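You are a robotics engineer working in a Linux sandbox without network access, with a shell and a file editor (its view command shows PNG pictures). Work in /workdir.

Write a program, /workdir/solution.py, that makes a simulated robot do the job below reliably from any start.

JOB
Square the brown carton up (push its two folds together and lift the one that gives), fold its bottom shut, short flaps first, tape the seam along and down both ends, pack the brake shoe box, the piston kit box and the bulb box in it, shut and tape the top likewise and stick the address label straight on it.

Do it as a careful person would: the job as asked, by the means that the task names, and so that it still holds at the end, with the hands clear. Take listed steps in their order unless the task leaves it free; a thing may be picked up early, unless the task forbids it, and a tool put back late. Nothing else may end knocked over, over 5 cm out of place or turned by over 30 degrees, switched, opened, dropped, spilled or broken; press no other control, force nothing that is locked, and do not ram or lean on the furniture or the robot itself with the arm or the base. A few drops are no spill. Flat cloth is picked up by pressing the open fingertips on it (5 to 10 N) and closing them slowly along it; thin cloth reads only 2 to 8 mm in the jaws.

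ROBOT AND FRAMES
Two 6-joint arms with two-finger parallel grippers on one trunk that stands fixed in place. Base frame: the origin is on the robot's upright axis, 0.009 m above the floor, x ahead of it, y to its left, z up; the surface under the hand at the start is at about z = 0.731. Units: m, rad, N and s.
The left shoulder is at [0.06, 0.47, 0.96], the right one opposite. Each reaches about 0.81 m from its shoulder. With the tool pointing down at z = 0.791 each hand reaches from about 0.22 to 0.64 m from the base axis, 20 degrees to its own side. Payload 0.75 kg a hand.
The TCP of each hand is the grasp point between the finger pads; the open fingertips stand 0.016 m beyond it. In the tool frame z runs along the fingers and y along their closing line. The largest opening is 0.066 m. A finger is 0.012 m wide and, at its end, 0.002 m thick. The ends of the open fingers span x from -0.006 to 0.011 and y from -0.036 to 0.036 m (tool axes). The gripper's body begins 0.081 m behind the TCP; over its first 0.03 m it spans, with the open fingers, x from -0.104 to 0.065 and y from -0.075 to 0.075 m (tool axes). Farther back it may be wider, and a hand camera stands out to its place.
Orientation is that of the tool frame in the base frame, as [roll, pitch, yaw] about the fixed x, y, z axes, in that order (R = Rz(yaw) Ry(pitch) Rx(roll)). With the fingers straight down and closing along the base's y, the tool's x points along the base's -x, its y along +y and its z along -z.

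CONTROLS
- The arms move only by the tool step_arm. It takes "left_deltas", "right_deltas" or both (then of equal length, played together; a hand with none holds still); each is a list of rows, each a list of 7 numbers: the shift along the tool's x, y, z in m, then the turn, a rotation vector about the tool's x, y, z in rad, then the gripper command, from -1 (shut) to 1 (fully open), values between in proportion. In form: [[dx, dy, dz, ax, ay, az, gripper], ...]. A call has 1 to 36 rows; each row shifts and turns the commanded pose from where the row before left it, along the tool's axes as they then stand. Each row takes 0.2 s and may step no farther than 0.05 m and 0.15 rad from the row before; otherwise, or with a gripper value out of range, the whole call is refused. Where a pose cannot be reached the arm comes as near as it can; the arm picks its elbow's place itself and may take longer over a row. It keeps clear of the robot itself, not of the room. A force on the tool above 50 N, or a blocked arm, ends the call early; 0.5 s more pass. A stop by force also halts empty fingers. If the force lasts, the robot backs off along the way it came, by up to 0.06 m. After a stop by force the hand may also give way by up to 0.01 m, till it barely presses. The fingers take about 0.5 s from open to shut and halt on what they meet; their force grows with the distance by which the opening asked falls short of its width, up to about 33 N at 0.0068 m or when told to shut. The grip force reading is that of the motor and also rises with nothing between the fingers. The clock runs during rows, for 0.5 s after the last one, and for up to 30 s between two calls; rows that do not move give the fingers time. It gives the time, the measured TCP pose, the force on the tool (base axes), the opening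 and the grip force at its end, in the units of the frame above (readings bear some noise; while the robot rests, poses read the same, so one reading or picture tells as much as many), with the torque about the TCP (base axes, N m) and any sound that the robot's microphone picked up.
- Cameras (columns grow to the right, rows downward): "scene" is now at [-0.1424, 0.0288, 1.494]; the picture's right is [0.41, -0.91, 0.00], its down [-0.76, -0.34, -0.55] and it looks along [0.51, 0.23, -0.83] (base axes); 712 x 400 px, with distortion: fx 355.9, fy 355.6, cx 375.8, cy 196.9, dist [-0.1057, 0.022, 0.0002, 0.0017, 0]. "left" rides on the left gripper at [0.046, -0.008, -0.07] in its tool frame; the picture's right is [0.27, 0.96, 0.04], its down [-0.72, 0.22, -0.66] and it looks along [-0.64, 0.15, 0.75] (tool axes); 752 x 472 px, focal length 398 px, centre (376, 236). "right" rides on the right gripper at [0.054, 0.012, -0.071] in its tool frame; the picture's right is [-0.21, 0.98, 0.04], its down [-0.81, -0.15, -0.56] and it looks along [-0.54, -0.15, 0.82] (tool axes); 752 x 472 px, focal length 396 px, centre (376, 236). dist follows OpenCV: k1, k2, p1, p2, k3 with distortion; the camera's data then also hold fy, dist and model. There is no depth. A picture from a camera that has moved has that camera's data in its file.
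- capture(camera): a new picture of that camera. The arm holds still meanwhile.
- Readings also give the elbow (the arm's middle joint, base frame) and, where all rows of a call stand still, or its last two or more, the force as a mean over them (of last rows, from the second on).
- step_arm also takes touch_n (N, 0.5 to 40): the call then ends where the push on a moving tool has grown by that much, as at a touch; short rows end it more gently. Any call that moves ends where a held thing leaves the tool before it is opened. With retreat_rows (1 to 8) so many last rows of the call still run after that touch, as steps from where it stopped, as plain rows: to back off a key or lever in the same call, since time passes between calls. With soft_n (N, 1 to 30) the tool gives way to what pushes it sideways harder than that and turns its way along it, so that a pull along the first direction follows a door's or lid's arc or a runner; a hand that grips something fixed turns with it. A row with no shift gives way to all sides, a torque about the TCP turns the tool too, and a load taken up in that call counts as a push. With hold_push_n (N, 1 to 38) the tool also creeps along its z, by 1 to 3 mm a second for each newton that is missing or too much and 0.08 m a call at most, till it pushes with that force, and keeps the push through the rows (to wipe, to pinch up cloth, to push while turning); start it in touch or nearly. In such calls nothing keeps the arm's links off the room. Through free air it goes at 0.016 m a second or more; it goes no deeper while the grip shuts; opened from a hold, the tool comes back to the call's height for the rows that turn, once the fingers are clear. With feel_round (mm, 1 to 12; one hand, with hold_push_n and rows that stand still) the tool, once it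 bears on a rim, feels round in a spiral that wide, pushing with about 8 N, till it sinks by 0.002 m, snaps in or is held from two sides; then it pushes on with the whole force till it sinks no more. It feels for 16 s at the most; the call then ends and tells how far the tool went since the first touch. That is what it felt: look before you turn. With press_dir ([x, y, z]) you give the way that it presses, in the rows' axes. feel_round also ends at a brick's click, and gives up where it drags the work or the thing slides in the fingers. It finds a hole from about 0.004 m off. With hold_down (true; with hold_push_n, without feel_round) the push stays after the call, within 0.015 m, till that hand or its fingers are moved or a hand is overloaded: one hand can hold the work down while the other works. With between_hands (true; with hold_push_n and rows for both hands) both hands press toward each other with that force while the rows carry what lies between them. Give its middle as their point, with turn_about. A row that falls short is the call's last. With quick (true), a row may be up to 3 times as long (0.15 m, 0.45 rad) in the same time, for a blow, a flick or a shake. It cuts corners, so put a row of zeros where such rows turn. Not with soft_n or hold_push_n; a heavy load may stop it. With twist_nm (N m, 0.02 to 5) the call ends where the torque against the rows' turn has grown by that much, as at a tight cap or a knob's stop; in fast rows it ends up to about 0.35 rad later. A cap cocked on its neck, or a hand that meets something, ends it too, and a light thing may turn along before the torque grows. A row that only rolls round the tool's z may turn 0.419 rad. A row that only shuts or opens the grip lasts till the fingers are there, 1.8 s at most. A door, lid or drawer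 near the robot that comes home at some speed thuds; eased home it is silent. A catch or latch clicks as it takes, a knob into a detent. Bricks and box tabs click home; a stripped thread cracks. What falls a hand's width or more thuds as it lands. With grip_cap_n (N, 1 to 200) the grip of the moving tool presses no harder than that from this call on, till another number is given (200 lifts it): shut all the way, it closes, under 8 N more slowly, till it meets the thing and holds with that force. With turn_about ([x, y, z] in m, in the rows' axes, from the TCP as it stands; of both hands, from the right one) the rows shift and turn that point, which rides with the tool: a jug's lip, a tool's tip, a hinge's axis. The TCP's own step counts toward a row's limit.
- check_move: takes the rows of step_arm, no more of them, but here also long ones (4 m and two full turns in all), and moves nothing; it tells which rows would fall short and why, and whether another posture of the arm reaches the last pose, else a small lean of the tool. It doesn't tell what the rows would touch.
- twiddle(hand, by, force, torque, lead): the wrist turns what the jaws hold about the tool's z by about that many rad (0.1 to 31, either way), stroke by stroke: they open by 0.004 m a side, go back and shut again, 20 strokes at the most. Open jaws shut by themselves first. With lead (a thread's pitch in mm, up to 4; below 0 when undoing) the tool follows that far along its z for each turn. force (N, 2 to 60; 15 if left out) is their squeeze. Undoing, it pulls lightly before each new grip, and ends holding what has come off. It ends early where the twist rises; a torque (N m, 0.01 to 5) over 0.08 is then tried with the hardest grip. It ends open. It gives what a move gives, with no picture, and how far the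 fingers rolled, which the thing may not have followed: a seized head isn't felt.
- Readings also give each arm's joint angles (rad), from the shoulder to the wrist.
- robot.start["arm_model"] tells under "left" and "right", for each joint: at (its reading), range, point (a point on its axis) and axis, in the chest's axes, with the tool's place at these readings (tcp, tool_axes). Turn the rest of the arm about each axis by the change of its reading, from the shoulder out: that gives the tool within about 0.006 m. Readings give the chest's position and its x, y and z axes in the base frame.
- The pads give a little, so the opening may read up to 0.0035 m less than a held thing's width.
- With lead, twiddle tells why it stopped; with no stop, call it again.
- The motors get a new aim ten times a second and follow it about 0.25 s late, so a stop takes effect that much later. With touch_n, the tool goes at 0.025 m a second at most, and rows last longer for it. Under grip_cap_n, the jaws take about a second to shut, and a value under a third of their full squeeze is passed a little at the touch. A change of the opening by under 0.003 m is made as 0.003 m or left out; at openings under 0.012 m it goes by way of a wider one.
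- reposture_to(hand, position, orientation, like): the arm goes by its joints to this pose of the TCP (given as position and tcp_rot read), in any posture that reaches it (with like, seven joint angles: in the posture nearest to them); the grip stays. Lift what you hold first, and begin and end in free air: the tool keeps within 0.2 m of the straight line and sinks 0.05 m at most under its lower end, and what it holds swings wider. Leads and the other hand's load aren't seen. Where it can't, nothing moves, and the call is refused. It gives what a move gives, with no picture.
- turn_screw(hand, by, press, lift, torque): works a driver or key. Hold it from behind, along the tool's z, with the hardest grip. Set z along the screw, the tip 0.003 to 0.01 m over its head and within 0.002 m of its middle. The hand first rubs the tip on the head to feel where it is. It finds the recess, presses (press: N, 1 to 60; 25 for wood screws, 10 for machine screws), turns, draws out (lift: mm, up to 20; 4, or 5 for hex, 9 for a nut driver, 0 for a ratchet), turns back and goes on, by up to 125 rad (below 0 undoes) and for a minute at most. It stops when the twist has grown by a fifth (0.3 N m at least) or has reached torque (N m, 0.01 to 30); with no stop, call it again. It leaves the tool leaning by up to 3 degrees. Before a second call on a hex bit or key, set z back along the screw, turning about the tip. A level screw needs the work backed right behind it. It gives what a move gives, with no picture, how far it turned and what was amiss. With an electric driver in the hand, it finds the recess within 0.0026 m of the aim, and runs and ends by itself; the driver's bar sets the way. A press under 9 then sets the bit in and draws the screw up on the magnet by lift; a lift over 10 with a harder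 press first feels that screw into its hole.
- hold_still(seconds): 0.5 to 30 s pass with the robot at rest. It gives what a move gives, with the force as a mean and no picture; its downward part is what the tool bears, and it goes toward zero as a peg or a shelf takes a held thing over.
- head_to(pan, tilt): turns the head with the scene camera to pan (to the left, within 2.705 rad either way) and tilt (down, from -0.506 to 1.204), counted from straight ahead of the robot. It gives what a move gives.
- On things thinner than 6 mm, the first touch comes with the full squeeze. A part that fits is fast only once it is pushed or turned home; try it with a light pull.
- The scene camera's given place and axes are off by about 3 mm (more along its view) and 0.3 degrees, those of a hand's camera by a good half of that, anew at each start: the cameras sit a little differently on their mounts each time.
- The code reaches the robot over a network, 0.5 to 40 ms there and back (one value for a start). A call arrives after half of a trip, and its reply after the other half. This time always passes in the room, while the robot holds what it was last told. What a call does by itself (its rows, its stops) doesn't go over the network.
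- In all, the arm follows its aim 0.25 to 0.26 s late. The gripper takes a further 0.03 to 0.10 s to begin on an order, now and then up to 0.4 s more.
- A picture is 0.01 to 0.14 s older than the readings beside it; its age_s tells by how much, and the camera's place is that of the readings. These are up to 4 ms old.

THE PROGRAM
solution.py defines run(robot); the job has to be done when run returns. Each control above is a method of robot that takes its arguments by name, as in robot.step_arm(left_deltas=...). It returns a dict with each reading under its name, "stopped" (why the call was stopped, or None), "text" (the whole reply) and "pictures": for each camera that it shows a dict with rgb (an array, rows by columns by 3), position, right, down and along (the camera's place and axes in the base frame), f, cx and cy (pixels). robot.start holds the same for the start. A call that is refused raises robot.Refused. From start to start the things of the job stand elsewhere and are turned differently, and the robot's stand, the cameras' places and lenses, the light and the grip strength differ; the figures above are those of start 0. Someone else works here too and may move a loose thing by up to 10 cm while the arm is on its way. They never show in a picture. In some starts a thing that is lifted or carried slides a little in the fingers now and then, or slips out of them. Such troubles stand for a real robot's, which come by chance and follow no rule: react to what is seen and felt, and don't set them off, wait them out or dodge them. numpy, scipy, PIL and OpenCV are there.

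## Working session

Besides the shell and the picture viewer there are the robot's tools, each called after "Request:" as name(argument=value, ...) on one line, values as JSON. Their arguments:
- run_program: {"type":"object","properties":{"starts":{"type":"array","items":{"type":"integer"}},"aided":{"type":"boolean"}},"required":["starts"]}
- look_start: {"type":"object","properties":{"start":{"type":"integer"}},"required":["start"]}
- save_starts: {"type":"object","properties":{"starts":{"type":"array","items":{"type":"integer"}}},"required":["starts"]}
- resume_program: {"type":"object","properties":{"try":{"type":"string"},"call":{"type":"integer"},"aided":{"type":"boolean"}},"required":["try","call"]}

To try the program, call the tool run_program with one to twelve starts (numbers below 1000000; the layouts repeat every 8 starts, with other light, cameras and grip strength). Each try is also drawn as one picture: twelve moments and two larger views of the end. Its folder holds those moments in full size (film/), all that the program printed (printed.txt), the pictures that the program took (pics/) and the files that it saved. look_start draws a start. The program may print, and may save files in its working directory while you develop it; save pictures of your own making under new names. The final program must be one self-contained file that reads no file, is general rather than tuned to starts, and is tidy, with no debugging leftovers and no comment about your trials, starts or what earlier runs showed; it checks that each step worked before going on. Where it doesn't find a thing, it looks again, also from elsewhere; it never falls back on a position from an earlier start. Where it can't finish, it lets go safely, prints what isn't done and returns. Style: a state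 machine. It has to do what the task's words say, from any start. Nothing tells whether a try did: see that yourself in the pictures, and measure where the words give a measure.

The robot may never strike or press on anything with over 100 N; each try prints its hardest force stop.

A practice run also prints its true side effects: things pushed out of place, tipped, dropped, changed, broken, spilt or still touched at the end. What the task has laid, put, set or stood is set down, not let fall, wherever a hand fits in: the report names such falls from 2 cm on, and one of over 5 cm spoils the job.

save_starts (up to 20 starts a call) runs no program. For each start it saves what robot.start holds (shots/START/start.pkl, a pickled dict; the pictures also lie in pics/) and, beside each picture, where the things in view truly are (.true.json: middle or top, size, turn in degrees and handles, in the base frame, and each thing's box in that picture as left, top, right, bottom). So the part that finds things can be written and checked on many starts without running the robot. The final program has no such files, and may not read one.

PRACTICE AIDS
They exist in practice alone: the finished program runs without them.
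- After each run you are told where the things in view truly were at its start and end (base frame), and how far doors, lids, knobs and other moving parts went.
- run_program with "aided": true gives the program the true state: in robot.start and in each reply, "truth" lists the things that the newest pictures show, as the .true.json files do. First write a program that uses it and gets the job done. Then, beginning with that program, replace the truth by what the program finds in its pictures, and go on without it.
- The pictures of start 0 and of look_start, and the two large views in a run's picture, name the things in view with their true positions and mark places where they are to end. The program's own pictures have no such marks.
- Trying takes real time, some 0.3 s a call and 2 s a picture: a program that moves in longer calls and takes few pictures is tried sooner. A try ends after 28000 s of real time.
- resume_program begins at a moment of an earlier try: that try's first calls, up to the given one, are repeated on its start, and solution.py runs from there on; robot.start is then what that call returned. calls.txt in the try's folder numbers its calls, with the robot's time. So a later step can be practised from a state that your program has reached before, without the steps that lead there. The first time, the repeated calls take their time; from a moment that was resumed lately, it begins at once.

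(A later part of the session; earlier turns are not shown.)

```bash
cd /workdir && sed -n 1,400p p/d_job.py
```

```text
# ---------------------------------------------------------------- the job

PARK = {hand: Pose(vec(0.33, -0.35 * SIDE[hand], 1.12), axes(-Z, -X)) for hand in HANDS}
VIEWPOINTS = ((0, 55, 0, 0.36), (-35, 55, 10, 0.3), (-30, 65, 80, 0.3), (0, 75, 130, 0.3), (20, 60, 60, 0.22), (35, 55, -10, 0.3),
              (30, 65, -80, 0.3), (0, 75, -130, 0.3), (-20, 60, -60, 0.22))
STAND_PLACE = ((0.38, 0.03), (-0.085, 0.045), (rad(-66), 0.05))
FOLDING_DRIFT = vec(0.002, -0.005, 0, rad(3))
WORK_PLACE = ((0.385, 0.03), (-0.085, 0.045), (rad(-63), 0.05))
REST_PLACE = ((0.38, 0.05), (-0.08, 0.08), (rad(-75), 0.2))
PACK_PLACE = ((0.35, 0.05), (-0.04, 0.06), (rad(-90), 0.17))
FOLD_SPANS = ((0, 0.053), (0.01, 0.036), (-0.01, 0.036), (0.018, 0.02), (-0.018, 0.02))
SHIFTING = (0, 13, 13, 0.028), (0, 13, 13, 0)
GUN_ALOFT, GUN_HANGING = rad([0, 0, 70, 0, 110]), rad([4, 0, 90, 90, 12, -100])
SQUEEZE, CROSSING, MOST_DROOP_DEG = 13, 0.23, 50
STEPS = ('square the carton up', 'shut and tape the bottom', 'pack the boxes', 'shut and tape the top', 'stick the label on')
SHUTTING = ('true_up', 'fold_short', 'fold_far', 'pin_far', 'fold_near', 'hold_flaps', 'take_gun', 'right_gun', 'tape', 'check_tape')
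STEP_BACK = {**dict.fromkeys(SHUTTING, 'check_place'), 'square': 'check_square', 'put_gun': 'check_tape', 'fetch_box': 'pick_box', 'place_box': 'pick_box'}


def clamp(middle, yaw, roll_deg, dips_deg, clearance, gap=0.043):
    """Both hands' fingertips on the end walls; they hold only while the dips stay under about 16 degrees."""
    along = level(yaw)
    up, poses = turn(along, rad(roll_deg)) @ Z, {}
    for hand, dip in zip(HANDS, rad(dips_deg)):
        inward = -SIDE[hand] * along
        spot = middle - inward * (LENGTH / 2 + CARD + clearance + 0.006 * abs(sin(dip)))
        poses[hand] = fingertips(spot, axes(inward * cos(dip) - up * sin(dip), -up), gap)
    return poses


def pinch(carton, hand, side, angle_deg, gap=None):
    """The hand at its own end of a long flap that stands at that angle."""
    flap = carton.flap(side, rad(angle_deg))
    inward = -SIDE[hand] * carton.R[:, 0]
    R = axes(inward * cos(rad(22)) - flap.R[:, 2] * sin(rad(22)), -flap.R[:, 2])
    return fingertips(flap.at(0, 0, 0.048) - inward * (LENGTH / 2 - 0.022), R, gap)


def on_far_flap(carton, angle_deg, off=0.0, gap=0.0, lean_deg=14):
    """The left hand's far finger on the far flap; as the jaws open, the other one passes over the seam."""
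    u, flap = carton.R[:, 0], carton.flap(FAR, rad(angle_deg))
    return fingertips(flap.at(0.05, -CARD / 2 - off, 0.049), turn(u, rad(-lean_deg)) @ axes(dipped(u, 62), -Z), gap, x=0.009, y=gap / 2 + 0.001)


def gun_grip(gun, gap=None):
    """The right hand on the handle, a little askew if the wrist could not turn far enough otherwise."""
    grip = Pose(gun.p, gun.R) @ GUN_GRIP
    return roomiest('right', [Pose(grip.p, turn(Z, skew) @ grip.R, gap) for skew in rad([0, 4, -4, 8, -8])], [])


def gun_raised(gun, share):
    """The way up from the table: an arc about the gun's head, which may stay down as it swivels in the jaws, then straight on."""
    angle, arm = min(1.6 * share ** 2, rad(MOST_DROOP_DEG)), GUN_ROLLER[0] - GUN_GRIP.p[0]
    return gun_grip(gun).moved(arm * (gun.R[:, 0] * (1 - cos(angle)) + Z * (sin(angle) + 1.6 * share ** 2 - angle)))


def gun_at(lid, along, height, lean_deg):
    """The gun's pose for a place of the roller; the handle leans by lean_deg the way the gun travels."""
    u, lean = lid.R[:, 0], rad(lean_deg)
    R = np.column_stack([u * sin(lean) - Z * cos(lean), u * cos(lean) + Z * sin(lean), -lid.R[:, 1]])
    return Pose(lid.at(along, 0, height) - R @ GUN_ROLLER, R)


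def steady(lid, up):
    """The left hand on the lid's far corner, out of the gun's way."""
    away = lid.R @ level(rad(124))
    return fingertips(lid.at(-0.097, 0.058, up), axes(dipped(-away, 55), np.cross(Z, away)), 0)


def viewing(hand, target, aside_deg, dip_deg, roll_deg, away):
    """The hand pose from which its camera sees a target above the fingers."""
    sight = dipped(level(heading(target - SHOULDER[hand]) + SIDE[hand] * rad(aside_deg)), dip_deg)
    R = turn(sight, SIDE[hand] * rad(roll_deg)) @ axes(sight, -Z) @ turn(Y, rad(28))
    return Pose(target - sight * away - R @ vec(0.05, 0, -0.07), R, WIDE)


def box_grip(box, way, lean_deg, from_end, bite, dip_deg):
    """The left hand across a box, dipped along it one way or the other and leaning toward the robot."""
    (length, width, height), along = box.size, box.R[:, 0] * way * np.sign(box.R[:, 0] @ level(rad(-80)))
    lean = rad(lean_deg) * np.sign(np.cross(Z, along) @ (box.p - SHOULDER['left']))
    jut = (bite + width / 2 * abs(sin(lean))) * np.tan(lean)
    top = Pose(box.p + along * (length / 2 - from_end) + Z * height, turn(along, lean))
    gap = width * cos(lean) + abs(jut) + 0.016
    return top @ fingertips(-Z * bite - np.cross(Z, along) * jut / 2, axes(dipped(along, dip_deg), -along), min(gap, WIDE), x=0)


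def box_slot(carton, slot, box, height):
    """The left hand with a box at a height over its place: slots 1 and -1 are at the carton's ends, 0 between them."""
    w, (from_end, bite, dip_deg) = carton.R[:, 1], box.hold
    lean, aside, across = mix((rad(12), -0.03, 0.012), (rad(18) * slot, 0.059 * slot, 0.069 - from_end), np.interp(height, [0.075, CROSSING], [1, 0]))
    spot = carton.at(aside, across, 0.009 - HEIGHT / 2 + height + box.size[2] - bite + abs(sin(lean)) * box.size[1] / 2)
    return fingertips(spot, turn(w, -lean) @ axes(dipped(w, dip_deg), -w), x=0)


class Job:
    """A state machine: each state is a method that does one step, checks it and names the next state."""

    def __init__(self, robot):
        self.arms = Arms(robot)
        self.eyes = Eyes(robot, self.arms)
        self.state = 'survey'
        self.upright = self.far_creased = False
        self.table = self.carton = self.gun = self.label = None
        self.boxes, self.other_stances = [], []
        self.gun_place = self.taken_at = self.set_at = None
        self.failed, self.troubles, self.steps_done = None, Counter(), 0

    def run(self):
        while self.state != 'done':
            checkpoint(self)  #D
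            try:
                self.state = getattr(self, self.state)()
            except (Trouble, self.arms.robot.Refused) as trouble:
                print(f'{self.state}: {trouble}')
                note(f'TROUBLE {trouble}')  #D
                self.troubles[self.state] += 1
                self.failed = self.failed if self.state == 'recover' else self.state
                self.state = 'recover' if self.troubles['recover'] < 4 else 'give_up'
        checkpoint(self)  #D

    def recover(self):
        """Frees and parks the hands, and goes back far enough to try the failed step again."""
        arms, clear = self.arms, PARK['left'].p[2] - 0.08
        has_gun = self.gun_place is not None and arms.gap['right'] == 0 and arms.width('right') > 0.015
        if self.failed == 'fold_far':
            arms.jaws('left', 0.03)
        arms.withdraw('right', *((0, clear + 0.1) if has_gun else (0.04, clear)))
        arms.swing(right=arms.aim['right'] * (0.3, 1, 1, 1, 1, 1))
        arms.withdraw('left', 0 if self.taken_at else 0.04, clear)
        if has_gun:
            self.put_gun()
        arms.swing(**PARK)
        if self.failed != 'lay_label':
            self.let_go()
        return STEP_BACK.get(self.failed, self.failed) if self.troubles[self.failed] < 4 else 'give_up'

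    def let_go(self):
        """Puts what the left hand holds back where it was taken, and opens the hand."""
        arms, grip, self.taken_at = self.arms, self.taken_at, None
        if grip and arms.gap['left'] == 0 and (arms.width('left') > 0.02 or not self.boxes):
            grip = replace(grip, gap=None)
            arms.swing(left=grip.back(0.05).moved(Z * 0.06))
            arms.line(0.008, left=grip)
            arms.jaws('left', arms.width('left') + 0.014)
            arms.line(left=grip.back(0.09))
            arms.swing(left=PARK['left'])
        arms.jaws('left', WIDE)

    def give_up(self):
        with suppress(Trouble, self.arms.robot.Refused):
            self.let_go()
        print('Not done: ' + '; '.join(STEPS[self.steps_done:]))
        return 'done'

    def look(self):
        self.carton = self.eyes.follow(self.carton, *self.other_stances)
        return self.carton

    def inspect(self, hand, thing, away=0.24):
        """Looks at a thing closely with a hand's camera."""
        poses = [viewing(hand, thing.p, 0, dip_deg, 0, away) for dip_deg in (70, 60, 50, 40, 33)]
        self.arms.swing(**{hand: roomiest(hand, poses, self.blocks() + self.carton.blocks(), 0.02)})
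        return self.eyes.follow(thing, camera=hand)

    def rests_on(self, hand, pose):
        miss = self.arms.pose(hand).p - pose.p
        return abs(miss[2]) < 0.006 and norm(miss) < 0.02

    def blocks(self, but=None):
        return [block for thing in (self.gun, self.label, *self.boxes) if thing is not but for block in thing.blocks()]

    def survey(self):
        arms, eyes = self.arms, self.eyes
        eyes.face(attempt=self.troubles['survey'])
        for hand in HANDS:
            arms.take_up(hand)
        arms.swing(**PARK)
        views = [eyes.view()]
        carton = eyes.find_carton(views[0])
        for hand in HANDS:
            for viewpoint in VIEWPOINTS:
                pose = viewing(hand, carton.at(SIDE[hand] * 0.06, 0, 0), *viewpoint)
                if spare_reach(hand, pose) > 0.02 and joint_room(best_posture(hand, [pose])) > 0.1:
                    arms.swing(**{hand: pose})
                    views.append(eyes.view(hand))
            arms.swing(**{hand: PARK[hand]})
        views.append(eyes.view())
        self.carton, shares = eyes.calibrate(views, carton)
        log('shares', I_(np.array(shares) * 100))  #D
        require(min(shares[0], shares[-1], np.median(shares)) > 0.55, 'the pictures of the flat carton do not agree')
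        eyes.face()
        self.table, self.gun, self.label, self.boxes = eyes.find_rest(self.carton)
        return 'square'

    def square(self):
        """Pushes the folds together, lifts the right one and takes it well past upright, since the card springs back."""
        arms, carton, blocks = self.arms, self.look(), self.blocks()
        u, foot = carton.R[:, 0], carton.wall(NEAR).at(0, -CARD / 2, 0)

        def at_fold(hand, along, height, tilt_deg, aside, gap):
            outward = SIDE[hand] * u
            spot = foot + outward * LENGTH / 2 + u * along + np.cross(Z, u) * aside + Z * height
            return fingertips(spot, axes(dipped(-outward, 90 - tilt_deg), outward), gap, x=-0.004)

        spans = {hand: max(FOLD_SPANS, key=lambda span: min(0.003, room(hand, at_fold(hand, along, 0.008, 22, *span), blocks)))
                 for hand, along in zip(HANDS, (-0.005, WIDTH + 0.005))}

        def left(angle_deg, slide, off=0.0, up=0.0):
            along, height = np.interp(angle_deg, [24, 78], [-0.005, slide]), np.interp(angle_deg, [14, 24, 50, 100], [0.003, 0.011, 0.018, 0.022])
            return at_fold('left', along - off, height + up, np.interp(angle_deg, [18, 40, 65, 102], [18, 30, 37, 57]), *spans['left'])

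        def right(angle_deg, slide, off=0.0, up=0.0):
            along, height = WIDTH * level(rad(angle_deg))[:2] + 0.002 * level(rad(angle_deg / 2))[:2]
            along += np.interp(angle_deg, [24, 78], [-0.008, slide])
            tilt_deg = np.interp(angle_deg, [60, 90, 105, 135], [25, 10, 0, -12]) - np.interp(off, [0, 0.011], [0, 5])
            return at_fold('right', along + off, CARD + height + up, tilt_deg, *spans['right'])

        slide = max(np.arange(0.06, 0.151, 0.01), key=lambda slide: min(0.005, room('left', left(102, slide, 0.012), blocks), room('right', right(135, slide), [])))
        log(spans, slide)  #D

        def opened(angle_deg, share=1.0, hands=HANDS, behind=0.0):
            angle = rad(angle_deg)
            push = share * np.interp(angle_deg, [12, 24, 50], [20, 10, 7])
            force = -u * (push * cos(angle) + 1.5 * sin(angle)) - Z * push * sin(angle)
            brace = -u * (force @ u) - Z * np.interp(angle_deg, [12, 18], [5, 0])
            poses = {'left': (left(angle_deg, slide), brace), 'right': (right(angle_deg, slide - behind), force)}
            return {hand: arms.pressing(hand, *poses[hand]) for hand in hands}

        arms.swing(left=[left(0, 0, 0, 0.08), left(102, slide)], right=right(2.7, 0, 0.011, 0.07))
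        self.eyes.confirm(carton)
        arms.line(0.01, left(0, 0), right(2.7, 0, 0.011), rest=2)
        arms.line(0.005, **opened(2.7, 0, ['left']))
        self.other_stances, up = [carton.varied(vec(*u * slide, 0, rad(81), 0, 0, 0, 0, 0))], 0
        for off in (0.007, 0.003, -0.002):
            up += 0.7 * (right(2.7, 0).p - arms.pose('right').p)[2]
            arms.line(0.005, right=right(2.7, 0, off, up))
        arms.sweep(lambda s: opened(2.7, s), 10)
        arms.sweep(lambda s: opened(2.7 + 12.3 * s), 7)
        note('up')  #D
        arms.sweep(lambda s: opened(15 + 65 * s), 30)
        note('80')  #D
        behind = (left(80, slide).p - arms.pose('left').p) @ u
        arms.sweep(lambda s: opened(80 + 22 * s, behind=behind * s), 12)
        note('102', 'scene', behind)  #D
        arms.line(0.004, left(102, slide, 0.012))
        note('off')  #D
        arms.line(0.01, left(102, slide, 0.03, 0.06))
        arms.line(0.025, left(40, slide, 0.17, 0.2))
        note('gone')  #D
        arms.sweep(lambda s: opened(102 + 34 * s, hands=['right'], behind=behind), 16)
        note('136')  #D
        arms.sweep(lambda s: {'right': right(136 - 30 * s, slide - behind, 0, 0.035 * s)}, 14, rest=4)
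        arms.line(0.025, right=right(60, slide, 0, 0.12))
        arms.swing(**PARK)
        require(self.look().shape[0] > rad(60), 'the carton has sprung back')
        return 'check_square'

    def check_square(self):
        if self.look().shape[0] < rad(10):
            return 'square'
        require(self.carton.shape[0] > rad(60), 'the carton is only half open')
        self.steps_done, self.other_stances = 1, []
        return 'stand'

    def stand(self):
        self.carry(STAND_PLACE, (0, 13, 13, 0.033), (-90, -8, -13, 0.012), self.work_needs)
        return 'true_up'

    def true_up(self):
        """Squeezes the ends square, as the short flaps jam in a tube that is a few degrees out."""
        arms, carton = self.arms, self.look()

        def hands(clearance, up=0.0):
            poses = clamp(carton.at(0, 0, 0.01 + up), heading(carton.R[:, 0]), 0, (10, 10), clearance, WIDE)
            return {hand: replace(pose, R=turn(Z, rad(2)) @ pose.R) for hand, pose in poses.items()}

        arms.swing(**hands(0.04, 0.1))
        arms.line(**hands(0.015))
        arms.line(0.003, **hands(0))
        arms.line(0.003, **{hand: arms.pressing(hand, pose, -SIDE[hand] * carton.R[:, 0] * 8) for hand, pose in hands(0).items()}, rest=3)
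        note('true')  #D
        arms.line(0.003, **hands(0))
        arms.line(0.005, **hands(0.02))
        arms.line(**hands(0.04, 0.1))
        arms.swing(**PARK)
        self.carton = replace(carton, shape=vec(np.pi / 2, *carton.shape[1:]))
        return 'fold_short'

    def work_needs(self, carton):
        carton = carton if self.upright else carton.varied(FOLDING_DRIFT)
        turning = clamp(carton.at(0, -0.03, 0), heading(carton.R[:, 0]), 60, (12, 12), 0.015)
        taping = {'right': gun_at(carton.lid(), -0.125, -0.05, 59) @ GUN_GRIP}
        return [('left', steady(carton.lid(), 0.03)), *(taping if self.upright else turning).items()]

    def free_place(self, carton, place, needs):
        """The carton set down as near to a place as leaves room for it and for the hands' poses that needs() lists."""
        blocks = self.blocks()
        wish, play = np.array(place).T
        foot = np.min(np.vstack(carton.solids())[:, 2])
        carton = carton.varied(vec(*wish[:2] - carton.p[:2], self.table.p[2] - foot, wish[2] - heading(carton.R[:, 0])))

        def merit(change):
            moved = carton.varied(change)
            hull, = moved.blocks()
            margins = [min(distance(hull, block), distance(block, hull)) - 0.02 * (place is PACK_PLACE) for block in blocks]
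            margins.append((moved.p - self.table.p) @ self.table.R[:, 0] - 0.025)
            margins += [room(hand, pose, blocks) for hand, pose in needs(moved)]
            return -np.sum(np.exp(np.array(margins) / -0.006)) - 50 * norm(change * (1, 1, 1, 0.15)) ** 2

        steps = np.linspace(-1, 1, 7)
        return carton.varied(max((np.insert(play * (x, y, yaw), 2, 0) for x in steps for y in steps for yaw in steps[::3]), key=merit))

    def carry(self, place, first, last, needs=lambda carton: []):
        """Takes the carton between both hands and sets it down near a place, rolled as the hands roll.

        first and last hold the hands' roll, their two dips and the grip's height over the carton's middle."""
        arms, carton = self.arms, self.look()
        if self.other_stances and carton.R[2] @ self.other_stances[0].R[2] > 0.9:
            first, last = SHIFTING
        quarter = turn(carton.R[:, 0], rad(last[0] - first[0]))
        lever = Z * first[3] + quarter[2] * last[3]
        corners = np.vstack(carton.solids()) - carton.p - lever
        goal = self.free_place(replace(carton, R=quarter @ carton.R), place, lambda moved: [
            *needs(moved), *clamp(moved.at(*carton.R.T @ lever), heading(moved.R[:, 0]), last[0], last[1:3], 0.01).items()])

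        def hands(s, clearance, lift=0.0, squeeze=0):
            middle, yaw, roll, *dips = mix(*[(end.at(*carton.R.T @ lever), heading(end.R[:, 0]), *grip[:3])
                                             for end, grip in ((carton, first), (goal, last))], s)
            middle[2] = self.table.p[2] + lift - np.min(corners @ turn(carton.R[:, 0], rad(roll - first[0]))[2])
            poses = clamp(middle, yaw, roll, dips, clearance)
            return {hand: arms.pressing(hand, pose, squeeze * (Z / 10 - SIDE[hand] * level(yaw))) for hand, pose in poses.items()} if squeeze else poses

        arms.swing(**{hand: [hands(0, 0.04, 0.1)[hand], hands(0.5, 0)[hand], hands(1, 0)[hand]] for hand in HANDS})
        self.eyes.confirm(carton)
        self.other_stances = [goal]
        arms.line(**hands(0, 0.012))
        arms.line(0.004, **hands(0, 0))
        arms.line(0.003, **hands(0, 0, 0, SQUEEZE), rest=2)
        note('squeezed', None)  #D
        arms.line(0.006, **hands(0, 0, 0.022, SQUEEZE))
        note('lifted')  #D
        arms.sweep(lambda s: hands(s, 0, 0.022, SQUEEZE), 24)
        note('moved')  #D
        arms.line(0.005, **hands(1, 0, 0, SQUEEZE))
        arms.line(0.004, **hands(1, 0))
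        arms.line(0.005, **hands(1, 0.015, 0.002))
        arms.line(**hands(1, 0.03, 0.14))
        arms.swing(**PARK)
        require(self.look().R[2] @ goal.R[2] > 0.9, 'the carton has not turned over')
        require(self.carton.near(goal, 0.02, 7), 'the carton has not come to its place')
        self.other_stances, self.set_at = [], goal

    def fold_short(self):
        """The fingers' backs bear down on the flaps' edges, since a level push would buckle the tube; the flaps spring back by half."""
        arms, carton = self.arms, self.look()
        u, w = carton.R[:, 0], carton.R[:, 1]

        def push(angle_deg, force=0.0, off=0.0):
            dip_deg, twist_deg, skew_deg = (np.interp(angle_deg, [0, 30, 65, 100, 130], keys)
                                            for keys in ([0, 21, 34, 45, 68], [0, 0, 30, 48, 42], [10, 12, 14, 10, 0]))
            poses = {}
            for hand, side, inward in (('left', LEFT, turn(Z, -rad(skew_deg)) @ u), ('right', RIGHT, -u)):
                edge = carton.flap(side, rad(angle_deg)).at(0, -CARD / 2, FLAP)
                R = axes(dipped(inward, dip_deg), dipped(inward, dip_deg - 90) * np.tan(rad(twist_deg)) - w)
                pose = Pose(edge + Z * off + R @ vec(0.007, 0.0065 * np.sign(R[2, 1]), -0.003), R, 0)
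                poses[hand] = arms.pressing(hand, pose, dipped(inward, dip_deg + 69) * force)
            return poses

        stops = (0, 30, 65, 100, 122 if self.upright else 130, 60)
        arms.swing(**{hand: [push(angle_deg, 0, 0.05 * (angle_deg == 0))[hand] for angle_deg in stops] for hand in HANDS})
        self.eyes.confirm(carton)
        arms.line(**push(0, 0, 0.012))
        arms.line(0.004, **push(0, 1.5))
        for a, b in zip(stops, stops[1:]):
            arms.sweep(lambda s: push(a + (b - a) * s, 2.5) if b > a else push(a + (b - a) * s, 0, 0.012 * s), 11)
            note(b)  #D
            require(max(norm(arms.lag(hand)) for hand in HANDS) < 0.024, 'a short flap is jammed')
        arms.line(**push(30, 0, 0.06))
        arms.swing(**PARK)
        self.carton = carton.folded(0, 65, 0, 65)
        self.look()  #D
        return 'fold_far'

    def fold_far(self):
        arms, carton = self.arms, self.look()
        lid, start = carton.lid(), carton.flap_deg(FAR)
        u, w = carton.R[:, 0], carton.R[:, 1]

        def hold(up):
            return fingertips(lid.at(-0.052 - 0.15 * min(up, 0.06), 0.012, up - 0.016), turn(u, rad(14)) @ axes(dipped(-u, 67), -w), WIDE, y=0.035)

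        def roll(a, b):
            arms.sweep(lambda s: {'left': pinch(carton, 'left', FAR, a + (b - a) * s)}, 1 + int(abs(b - a) / 4))

        grip = pinch(carton, 'left', FAR, start, 0.04)
        arms.swing(left=[grip.back(0.08).moved(Z * 0.03), grip, pinch(carton, 'left', FAR, 80)], right=hold(0.14))
        arms.line(left=grip.back(0.05))
        arms.line(left=grip, right=hold(0.06 if start < 25 else 0.14))
        require(0.002 < arms.jaws('left', 0, 15) < 0.007, 'the jaws have missed the far flap')
        if start < 25:
```

```bash
cd /workdir && sed -n 400,760p p/d_job.py; cat p/z_dev.py
```

```text
        if start < 25:
            arms.line(0.005, right=hold(0))
        note('held')  #D
        roll(start, 44)
        note('44')  #D
        arms.line(0.01, right=hold(0.14))
        roll(44, 78)
        note('78')  #D
        arms.swing(right=PARK['right'])
        roll(78, 38)
        arms.jaws('left', 0.03)
        arms.line(left=arms.goal('left').back(0.07))
        arms.line(left=arms.goal('left').moved(Z * 0.06))
        self.carton, self.far_creased = carton.folded(carton.flap_deg(NEAR), 86, 36, 86), True
        return 'pin_far'

    def pin_far(self):
        """The left hand presses the far flap shut, hard enough to hold the carton on the table."""
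        arms, carton = self.arms, self.look()
        start = carton.flap_deg(FAR)

        def push(angle_deg, force):
            return {'left': arms.pressing('left', on_far_flap(carton, angle_deg), carton.flap(FAR, rad(angle_deg)).R[:, 1] * force)}

        arms.swing(left=on_far_flap(carton, start, 0.012).back(0.08))
        arms.line(left=on_far_flap(carton, start, 0.012))
        arms.line(0.005, **push(start, 1))
        arms.sweep(lambda s: push(start + (90 - start) * s, 1 + 4 * s), 11)
        arms.line(0.004, **push(90, 13))
        note('pinned', 'scene', I_(1000 * (arms.pose('left').p - on_far_flap(carton, 90).p) @ carton.R))  #D
        require(self.rests_on('left', on_far_flap(carton, 90)), 'the far flap has not come down on the short ones')
        self.carton = carton.folded(carton.flap_deg(NEAR), 90, 90, 90)
        return 'fold_near'

    def fold_near(self):
        arms, carton = self.arms, self.look()
        start = carton.flap_deg(NEAR)

        def push(angle_deg, force, off=0.0):
            flap, R = carton.flap(NEAR, rad(angle_deg)), axes(dipped(carton.R[:, 1], 45 + angle_deg / 7), -carton.R[:, 0])
            return arms.pressing('right', fingertips(flap.at(0.026, -CARD / 2 - off, 0.06), R, 0), flap.R[:, 1] * force)

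        arms.swing(right=[push(start, 0, 0.05).moved(Z * 0.06), push(90, 0)])
        arms.line(right=push(start, 0, 0.012))
        arms.line(0.005, right=push(start, 2))
        arms.sweep(lambda s: {'right': push(start + (90 - start) * s, 2 + 2 * s ** 0.5)}, 18)
        arms.line(0.004, right=push(90, 9))
        note('near', 'scene', I_(1000 * (arms.pose('right').p - push(90, 0).p) @ carton.R))  #D
        require(self.rests_on('right', push(90, 0)), 'the near flap has not come down on the short ones')
        self.carton = carton.folded(90, 90, 90, 90)
        return 'hold_flaps'

    def hold_flaps(self):
        """The left hand spreads its fingers over the seam, which frees the right."""
        arms, carton = self.arms, self.look()
        spread = on_far_flap(carton, 90, 0, 0.052, 0)
        arms.line(0.004, left=arms.pressing('left', on_far_flap(carton, 90), -Z * 5))
        arms.sweep(lambda s: {'left': arms.pressing('left', on_far_flap(carton, 90, 0, spread.gap * s), -Z * 5)}, 8)
        note('open', 'scene', I_(1000 * (arms.pose('left').p - on_far_flap(carton, 90, 0, 0.052).p) @ carton.R))  #D
        arms.line(0.004, left=arms.pressing('left', spread, -Z * 14))
        note('pressed', 'scene', I_(1000 * (arms.pose('left').p - spread.p) @ carton.R))  #D
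        require(self.rests_on('left', spread), 'the long flaps are not held shut')
        arms.line(0.01, right=arms.pose('right').back(0.05).moved(carton.R[:, 0] * 0.02))
        arms.swing(right=arms.aim['right'] - vec(0.6, 0.1, 0, 0, 0, 0))
        arms.swing(right=PARK['right'])
        return 'take_gun'

    def take_gun(self):
        arms, gun = self.arms, self.eyes.follow(self.gun)
        arms.swing(right=gun_grip(gun, 0.034).back(0.2))
        arms.line(right=gun_grip(gun).back(0.09))
        grip = gun_grip(self.eyes.confirm(gun, 'right'))
        arms.line(right=grip.back(0.05))
        arms.line(0.01, right=grip, rest=2)
        note('around', None)  #D
        require(0.018 < arms.jaws('right', 0) < 0.025, 'the jaws have missed the handle of the tape gun')
        self.gun = Gun((grip @ GUN_GRIP.inverse()).p, grip.R @ GUN_GRIP.R)
        self.gun_place = self.gun_place or self.gun
        arms.sweep(lambda s: {'right': gun_raised(self.gun, s)}, 22)
        require(arms.width('right') > 0.018, 'the tape gun has slipped out')
        return 'right_gun'

    def swing_gun(self, *poses):
        """Takes the gun to the first of the poses; it is turned high up, since it may hang low."""
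        target = best_posture('right', list(poses))
        for roll in (self.arms.aim['right'][5], target[5]):
            self.arms.swing(right=vec(*GUN_ALOFT, roll))
        self.arms.swing(right=list(poses))

    def right_gun(self):
        """Its weight may have swivelled the gun in the jaws: the hand turns back while the gun's side rests against the carton."""
        arms, carton = self.arms, self.look()
        beside = Pose(carton.at(LENGTH / 2 + CARD + GUN_THICKNESS / 2, -0.02, 0), turn(Z, np.pi / 2) @ carton.R)

        def right(droop_deg, off=0.0, up=0.0):
            gun = gun_at(beside, 0, up, 10).moved(carton.R[:, 0] * off)
            return gun @ swivel(-rad(droop_deg)) @ GUN_GRIP

        self.swing_gun(right(MOST_DROOP_DEG, 0.07, 0.04), right(0))
        arms.line(0.01, right=right(MOST_DROOP_DEG, 0.005))
        note('beside', 'right')  #D
        arms.sweep(lambda s: {'right': arms.pressing('right', right(MOST_DROOP_DEG * (1 - s)), Z * GUN_WEIGHT)}, 16, rest=3)
        note('righted', 'right')  #D
        arms.line(right=right(0, 0.015, 0.01))
        arms.line(right=right(0, 0.02, 0.1))
        for bend in (1, -1):
            arms.swing(right=GUN_HANGING * (1, 1, 1, 1, bend, 1))
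        return 'tape'

    def tape(self):
        """Rolls up the right end, along the seam and down the left end, and tips the gun onto its blade to cut."""
        arms, carton = self.arms, self.look()
        lid, u = carton.lid(), carton.R[:, 0]
        end, top = LENGTH / 2 + CARD + ROLLER_RADIUS, ROLLER_RADIUS
        bias, now = np.zeros(2), [end + 0.03, 0.03, -30, 0, 0]
        arms.swing(right=[gun_at(lid, *key) @ GUN_GRIP for key in (now[:3], (end, -0.04, -52), (0, 0, 10), (-end, -0.04, 60))])
        held = arms.pose('right') @ GUN_GRIP.inverse()
        found, share = refine(self.eyes.view(), HeldGun(held.p, held.R))
        seen(HeldGun(held.p, held.R), found, share)  #D
        require(share > 0.25 and abs(found.shape) < rad(15), 'the tape gun does not hang straight in the jaws')
        grip = swivel(-found.shape) @ GUN_GRIP

        def at(along, height, lean_deg, push_u, push_z):
            along, height = vec(along, height) + bias
            pose = arms.pressing('right', gun_at(lid, along, height, lean_deg) @ grip, u * push_u + Z * push_z, lid.at(along, 0, height))
            return {'right': arms.pressing('right', pose, Z * GUN_WEIGHT, (pose @ grip.inverse()).p)}

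        def roll(*key, step=0.005, rest=1, feel=None):
            count = 1 + int(max(norm(np.subtract(key, now)[:2]) / step, abs(key[2] - now[2]) / 3))
            arms.sweep(lambda s: at(*mix(now, key, s)), count, rest)
            now[:] = key
            roller = lid.R.T @ ((arms.pose('right') @ grip.inverse()).at(*GUN_ROLLER) - lid.p)
            TAPE.append(f"{I_([key[0]*1000, key[1]*1000])}>{I_(roller * 1000 - vec(key[0], 0, key[1]) * 1000)}{'!' * (arms.width('right') > 0.0226)}{''.join(w[0] for w in ' '.join(SPY.snd).split())}"); SPY.snd = []  #D
            if feel is not None:
                bias[feel] = roller[2 * feel] - key[feel]
                require(abs(bias[feel]) < 0.02, 'the roller does not find the carton')

        def press_till(sound, *keys):
            arms.heard = ''
            for key in keys:
                if sound not in arms.heard:
                    roll(*key, 0, rest=4, feel=0 if sound == 'rip' else None)

        roll(end + 0.015, -0.041, -52, 0, 0, step=0.015)
        press_till('rip', (end, -0.041, -52, -5.5), (end, -0.039, -52, -6.5), (end, -0.035, -52, -7.5))
        roll(end, -0.022, -52, -6, 0, rest=2, feel=0)
        roll(end, -0.002, -52, -6, 0, rest=2)
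        roll(end - 0.003, top + 0.008, -36, -3, 0)
        bias[0] /= 2
        roll(end - 0.016, top + 0.006, -26, -1, 0)
        roll(end - 0.024, top, -22, 0, -6, feel=1)
        roll(0.07, top, -15, 0, -6, feel=1)
        arms.line(0.01, left=arms.pose('left').moved(Z * 0.04 - u * 0.01))
        arms.swing(left=steady(lid, 0.03))
        arms.line(0.005, left=arms.pressing('left', steady(lid, 0), -Z * 16))
        note('hold')  #D
        roll(0, top, 8, 0, -6, feel=1)
        roll(-0.06, top, 25, 0, -6, feel=1)
        roll(-0.105, top, 40, 0, -5, feel=1)
        bias[0] = 0
        roll(-end - 0.004, top - 0.003, 52, 0, -3)
        roll(-end - 0.004, -0.015, 62, 0, 0)
        press_till('rip', (-end, -0.016, 62, 5.5), (-end, -0.017, 62, 6.5), (-end, -0.018, 62, 7.5))
        roll(-end, -0.036, 62, 5.5, 0, rest=2, feel=0)
        roll(-end, -0.054, 59, 5.5, 0, rest=3)
        note('end')  #D
        press_till('snap', (-end, -0.053, 35, 4), (-end - 0.003, -0.053, 28, 5))
        roll(-end - 0.025, -0.05, 25, 0, 0)
        roll(-end - 0.04, 0.06, 15, 0, 0, step=0.012)
        roll(0.1, 0.1, 0, 0, 0, step=0.02)
        arms.line(0.01, left=steady(lid, 0.05))
        return 'put_gun'

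    def put_gun(self):
        arms, self.gun = self.arms, self.gun_place
        arms.swing(left=PARK['left'])
        self.swing_gun(gun_raised(self.gun, 1))
        arms.sweep(lambda s: {'right': gun_raised(self.gun, 1 - s)}, 22, rest=2)
        arms.jaws('right', 0.034)
        self.gun_place = None
        arms.line(right=gun_grip(self.gun).back(0.2))
        arms.swing(right=PARK['right'])
        return 'check_tape'

    def check_tape(self):
        arms, lid = self.arms, self.look().lid()
        on_top = tape_runs(self.eyes.view(), lid.at(-0.102, 0, 0), lid.at(0.102, 0, 0), lid.R[:, 1])
        edges = {hand: lid.at(SIDE[hand] * (LENGTH / 2 + CARD), 0, 0) for hand in HANDS}
        arms.swing(**{hand: viewing(hand, edges[hand] - Z * 0.03, aside_deg, 38, 0, 0.22) for hand, aside_deg in zip(HANDS, (0, 50))})
        on_ends = [tape_runs(self.eyes.view(hand), edge - Z * 0.01, edge - Z * 0.032, lid.R[:, 1]) for hand, edge in edges.items()]
        arms.swing(**PARK)
        require(on_top and all(on_ends), 'the tape does not run along the whole seam and down both ends')
        self.steps_done += 1
        return 'take_label' if self.upright else 'tip_over'

    def tip_over(self):
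        self.carry(REST_PLACE, (60, 12, 12, 0), (-30, 12, 12, 0.03),
                   lambda carton: clamp(carton.at(0, -0.036, -0.026), heading(carton.R[:, 0]), 80, (12, 12), 0.01).items())
        return 'set_upright'

    def set_upright(self):
        def needs(carton):
            carton = replace(carton, R=carton.R * (1, -1, -1))
            return [('left', box_slot(carton, -1, self.boxes[0], height)) for height in (0.075, CROSSING)]

        self.carry(PACK_PLACE, (80, 12, 12, 0.036), (-10, 13, 13, 0.026), needs)
        self.carton = Carton(self.carton.p, self.carton.R * (1, -1, -1), vec(np.pi - self.carton.shape[0], 0, 0, 0, 0, np.pi / 2))
        self.upright, self.far_creased = True, False
        return 'pick_box'

    def pick_box(self):
        """Takes the nearest box; one that cannot be taken as it must be held in the carton is first brought closer."""
        if not self.boxes:
            self.steps_done = 3
            return 'shift'
        arms, carton = self.arms, self.look()
        self.boxes = sorted((self.eyes.follow(box, masks=carton.solids()) for box in self.boxes), key=lambda box: box.p[0])
        box = self.boxes[0]
        blocks = self.blocks(but=box) + carton.blocks()
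        direct = [(way, lean, *box.hold) for lean in range(0, 7 if box.size[1] > 0.048 else 13, 2) for way in (1, -1)]
        by_end = [(way, lean, box.size[0] - 0.022, 0.013, dip) for lean in range(0, 29, 2) for dip in (65, 80, 55, 45) for way in (1, -1)]
        grips = {manner: box_grip(box, *manner) for manner in direct + by_end}
        manner = max(grips, key=lambda key: min(0.001, room('left', grips[key], blocks), spare_reach('left', grips[key].back(0.1)) - 0.006))
        log('room', room('left', box_grip(box, *manner), blocks), manner)  #D
        arms.swing(left=[grips[manner].back(0.1) @ nudge(vec(0, 0, 0, 0, rad(11), 0), -Z * HAND), grips[manner]])
        box = self.boxes[0] = self.eyes.confirm(box, 'left', 0.02)
        grip = box_grip(box, *manner)
        arms.line(left=grip.back(0.05))
        arms.line(0.01, left=grip, rest=2)
        note('around', None)  #D
        require(abs(arms.jaws('left', 0, 8.5) - box.size[1]) < 0.009, f'the jaws have missed the {box.name}')
        self.taken_at = grip
        note('grip', 'left')  #D
        if manner not in direct:
            return 'fetch_box'
        arms.line(0.008, left=arms.goal('left').back(0.03).moved(Z * 0.04))
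        note('lifted', 'left')  #D
        return 'place_box'

    def fetch_box(self):
        """Slides the held box to the nearest free spot at which it can be taken for packing."""
        arms, box, grip = self.arms, self.boxes[0], self.arms.goal('left')
        blocks = self.blocks(but=box) + self.carton.blocks()

        def merit(change):
            way = [box.varied(change * s).solids()[0] for s in (0.2, 0.4, 0.6, 0.8, 1)]
            moved = box.varied(change)
            margins = [min(distance(hull, block), distance(block, hull)) for hull in way for block in blocks]
            margins += [room('left', box_grip(moved, 1, 0, *box.hold), blocks), (moved.p - self.table.p) @ self.table.R[:, 0] - 0.05]
            return min(*margins, 0.01) - 0.01 * norm(change * (1, 1, 1, 0.1))

        change = max((vec(x, y, 0, 0) for x in np.arange(-0.24, 0.01, 0.03) for y in np.arange(-0.06, 0.13, 0.03)), key=merit)
        log('fetch', change, merit(change))  #D
        arms.line(0.008, left=grip.moved(change[:3] + Z * 0.002))
        arms.jaws('left', WIDE)
        self.boxes[0], self.taken_at = box.varied(change), None
        arms.line(0.01, left=arms.goal('left').back(0.09))
        arms.swing(left=PARK['left'])
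        return 'pick_box'

    def place_box(self):
        arms, carton, box = self.arms, self.look(), self.boxes[0]
        slot = (0, -1, 1)[len(self.boxes) - 1]
        outside = box_slot(carton, slot, box, CROSSING).moved(carton.R @ vec(-0.22, 0.05, 0))

        def move(a, b, count, rest=1):
            arms.sweep(lambda s: {'left': box_slot(carton, slot, box, a + (b - a) * s)}, count, rest)

        def check(most_lag):
            require(abs(arms.width('left') - box.size[1]) < 0.009, f'the {box.name} has slipped')
            require(norm(arms.lag('left')) < most_lag, f'the {box.name} has caught on something')
            self.eyes.confirm(carton)

        arms.swing(left=outside)
        arms.line(left=box_slot(carton, slot, box, CROSSING))
        check(0.014)
        note('over', 'left')  #D
        move(CROSSING, 0.04, 16)
        check(0.014)
        move(0.04, 0, 8, 3)
        check(0.022)
        note('down', 'left')  #D
        arms.jaws('left', arms.width('left') + 0.009)
        self.boxes, self.taken_at = self.boxes[1:], None
        move(0, CROSSING, 18)
        arms.line(left=outside)
        arms.swing(left=PARK['left'])
        return 'pick_box'

    def shift(self):
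        """Brings the carton to where both hands can fold and tape it."""
        self.carry(WORK_PLACE if self.upright else STAND_PLACE, *SHIFTING, self.work_needs)
        return self.next_fold()

    def next_fold(self):
        if min(self.carton.flap_deg(LEFT), self.carton.flap_deg(RIGHT)) < 45:
            return 'fold_short' if self.upright else 'true_up'
        return 'pin_far' if self.far_creased else 'fold_far'

    def check_place(self):
        """After a trouble in folding or taping: the flaps have sprung back, and the carton may have been moved."""
        self.carton = self.carton.sprung_back()
        return self.next_fold() if self.look().near(self.set_at, 0.025, 12) else 'shift'

    def take_label(self):
        arms, carton = self.arms, self.look()
        self.label = label = self.inspect('left', self.eyes.follow(self.label, masks=carton.solids()))
        along = label.R[:, 0]
        grips = [fingertips(label.at(0.014 - LABEL_LENGTH / 2, 0, 0), axes(dipped(turn(Z, skew) @ along, 18), turn(Z, skew) @ label.R[:, 1] * way), 0.02, x=0)
                 for skew in rad([0, -12, -24]) for way in (1, -1)]
        grip = max(grips, key=lambda grip: min(0.01, *(room('left', grip.back(back), carton.blocks()) for back in (0, 0.06, 0.12))))
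        arms.swing(left=[grip.back(0.06).moved(Z * 0.1), grip])
        arms.line(left=grip.back(0.04))
        note('before', 'left')  #D
        arms.line(0.006, left=grip)
        arms.jaws('left', 0)
        self.taken_at = grip = replace(grip, gap=0)
        arms.line(0.006, left=grip.back(0.085).moved(Z * 0.025))
        arms.line(0.01, left=grip.back(0.135).moved(Z * 0.1))
        note('pulled', 'left')  #D
        return 'lay_label'

    def lay_label(self):
        """Sets the label's drooping end on the lid and brings the pinched end down in an arc."""
        arms, lid = self.arms, self.look().lid()
        u, R = lid.R[:, 0], lid.R @ turn(Y, rad(4)) @ self.label.R.T @ self.taken_at.R

        def left(angle_deg, gap=0.0):
            return fingertips(lid.at(LABEL_LENGTH / 2 - 0.1 * cos(rad(angle_deg)), 0, 0.005 + 0.1 * sin(rad(angle_deg))), R, gap, x=0)

        arms.swing(left=left(35).moved(Z * 0.04))
        note('over', 'left')  #D
        arms.line(0.01, left=left(35).moved(Z * 0.01))
        arms.sweep(lambda s: {'left': left(35 * (1 - s))}, 15)
        arms.jaws('left', 0.008)
        self.taken_at = None
        arms.line(0.004, left=left(0, 0.008).moved(-u * 0.03))
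        arms.line(left=left(0, 0.008).moved(-u * 0.08 + Z * 0.08))
        return 'rub_label'

    def rub_label(self):
        arms, lid = self.arms, self.look().lid()
        spots = [fingertips(lid.at(along, 0, 0), axes(dipped(lid.R[:, 0], 50), -Z), 0.04, x=0.009) for along in np.linspace(0.047, -0.047, 6)]
        arms.swing(left=spots[-1].moved(Z * 0.06))
        for spot in spots:
            arms.line(left=spot.moved(Z * 0.012))
            arms.line(0.006, left=arms.pressing('left', spot, -Z * 9), rest=2)
            arms.line(0.01, left=spot.moved(Z * 0.015))
        arms.line(left=spots[-1].moved(Z * 0.08))
        arms.swing(**PARK)
        return 'done'


import pickle, base64, traceback, time, zlib
np.set_printoptions(precision=4,suppress=True,linewidth=200)
DEVOFF={0:[[0.32,0,-0.45,-0.54,1.11,-2.83],[-1.31,-0.1,-0.1,3.11,0.6,-1.52]],3:[[0.56,-0.14,0.57,-0.97,-1.76,-2.38],[0.9,-0.33,0.94,-0.86,-3.14,3.08]]}
def log(*a):
    with open('log.txt','a') as f: print(*a,file=f)
I_=lambda v:','.join(str(int(round(x))) for x in v)
class Spy:
    def __init__(s,robot): s.r=robot;s.start=robot.start;s.Refused=robot.Refused;s.n=DEV['call'];s.shots=[];s.T={};s.seen={};s.moved=set();s.saves=[];s.trace=[];s.job=None;s.snd=[]
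    def __getattr__(s,name):
        def f(**k):
            r=getattr(s.r,name)(**k);s.n+=1
            if name=='capture':
                a=s.job.arms;p=dict(r['pictures'][k['camera']]);p['rgb']=cv2.imencode('.png',p['rgb'])[1].ravel()
                s.shots.append(dict(cam=k['camera'],tag=s.job.state,pic=p,off=dict(a.offset),seat=plain(a.seat),err=dict(s.job.eyes.mount_error),job=plain({k:v for k,v in s.job.__dict__.items() if k not in('arms','eyes')}),r={k:v for k,v in {**a.reply,**r}.items() if k not in('pictures','truth')},truth=r.get('truth'),n=s.n))
                s.seen={t['name'].replace('brown carton ',''):t for t in r.get('truth') or []};s.T.update(s.seen)
            else:
                s.moved|={h for h in HANDS if h+'_deltas' in k}
                s.trace.append((s.n,s.job.state,{h:(s.job.arms.aim[h]-s.job.arms.offset[h],s.job.arms.command(h),s.job.arms.lead[h],0,h+'_deltas' in k) for h in HANDS},{k:v for k,v in r.items() if k not in('pictures','truth')}))
                if r.get('stopped'): log('  STOP',s.n,r['stopped'])
                s.snd+=[l[7:] for l in r['text'].split('\n') if l.startswith('heard')]
                ex=[l for l in r['text'].split('\n') if not any(k in l for k in('time_s','_position','tcp_rot','_force','mean force','torque:','gripper_w','joint angles','elbow:','chest','head pan','joints allow','stops so','stopped in','heard'))]
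                if ex and name!='check_move': log('  note',s.n,ex)
            return r
        return f
def note(tag='',cam='scene',*more):
    a=SPY.job.arms;T=SPY.seen if cam=='' else {}
    if cam and DEV['pics']: SPY.capture(camera=cam);SPY.shots[-1]['tag']=tag;T=SPY.seen
    log(' ',f'[{len(SPY.shots)-1}]' if cam is not None else '',tag,*[f"{h[0]}({I_(a.pose(h).p*1000)}) lag({I_(a.lag(h)*1000)}) F({I_(a.reply[h+'_force'])}) w{a.width(h)*1000:.0f}" for h in HANDS if h in SPY.moved],'|',
        *['sq%.0f'%(180-t['now'] if 'back' in n else t['now']) for n,t in T.items() if 'wall' in n][:1],*sorted(f"{''.join(w[0] for w in n.split()[1::-1])}{t['now']:.0f}" for n,t in T.items() if 'flap' in n and abs(t['now'])>1.5 and not(SPY.job.upright and 'bottom' in n and t['now']>88)),
        *[f"{n[:3]}({I_(vec(*T[n]['centre'])*1000)}){T[n].get('yaw',0):.0f}/{T[n].get('tilt','')}" for n in DEV['watch'] if n in T],*pivot(T),*SPY.snd,*more);SPY.moved=set();SPY.snd=[]
def pivot(T):
    a=SPY.job.arms;t=T.get('red tape gun')
    if t and SPY.job.gun_place is not None:
        h=(a.pose('right')@GUN_GRIP.inverse()).R.T@(vec(*t['centre'])-vec(*t['handles'][0]));yield 'droop%.0f'%deg(np.arctan2(-h[2],h[0]))
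def seen(g,f,share,*more):
    SPY.shots[-1].update(guess=plain(g),found=plain(f),tag='look '+f.name)
    note(f"look {f.name[:5]}({I_([*f.p*1000,deg(heading(f.R[:,0]))])}) by({I_([*(f.p-g.p)[:2]*1000,deg(wrap(heading(f.R[:,0])-heading(g.R[:,0])))])}) {I_(deg(np.ravel(f.shape)))} {share:.2f}",'',*more)
TAPE=[]
def checkpoint(job):
    if TAPE: log('  roll',*TAPE);TAPE.clear()
    d={k:v for k,v in job.__dict__.items() if k not in('arms','eyes')}
    SPY.saves.append((job.state,SPY.n,pickle.dumps((plain(d),plain({k:v for k,v in job.arms.__dict__.items() if k not in('robot','reply')}),plain({k:v for k,v in job.eyes.__dict__.items() if k not in('robot','arms')}),SPY.T)),{k:v for k,v in job.arms.reply.items() if k!='pictures'}))
    log(f"== {len(SPY.saves)-1} {job.state} call {SPY.n} t={job.arms.reply['time_s']:.0f}")
    if len(SPY.saves)>DEV['count'] or sum(job.troubles.values())>DEV['troubles'] or (len(SPY.saves)>1 and job.state==DEV['stop']): raise KeyboardInterrupt
def plain(v):
    if hasattr(v,'__dataclass_fields__'): return ('@',type(v).__name__,plain(v.__dict__))
    if isinstance(v,dict): return {k:plain(x) for k,x in v.items()}
    return [plain(x) for x in v] if isinstance(v,list) else v
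def rich(v):
    if isinstance(v,tuple) and len(v)==3 and isinstance(v[0],str) and v[0]=='@': return globals()[v[1]](**rich(v[2]))
    if isinstance(v,dict): return {k:rich(x) for k,x in v.items()}
    return [rich(x) for x in v] if isinstance(v,list) else v
def run(robot):
    global SPY
    SPY=Spy(robot);job=SPY.job=Job(SPY)
    if DEV['saved']:
        a,b,c,SPY.T=pickle.loads(base64.b64decode(DEV['saved']));job.__dict__.update(rich(a));job.arms.__dict__.update(rich(b));job.eyes.__dict__.update(rich(c))
    if DEV['state']: job.state=DEV['state']
    job.troubles=Counter()
    try: job.run()
    except KeyboardInterrupt: pass
    except Exception: log(traceback.format_exc()[-700:]);print('EXCEPTION')
    pickle.dump(SPY.shots,open('log.pkl','wb'));pickle.dump((SPY.saves,SPY.trace),open('saves.pkl','wb'))
```

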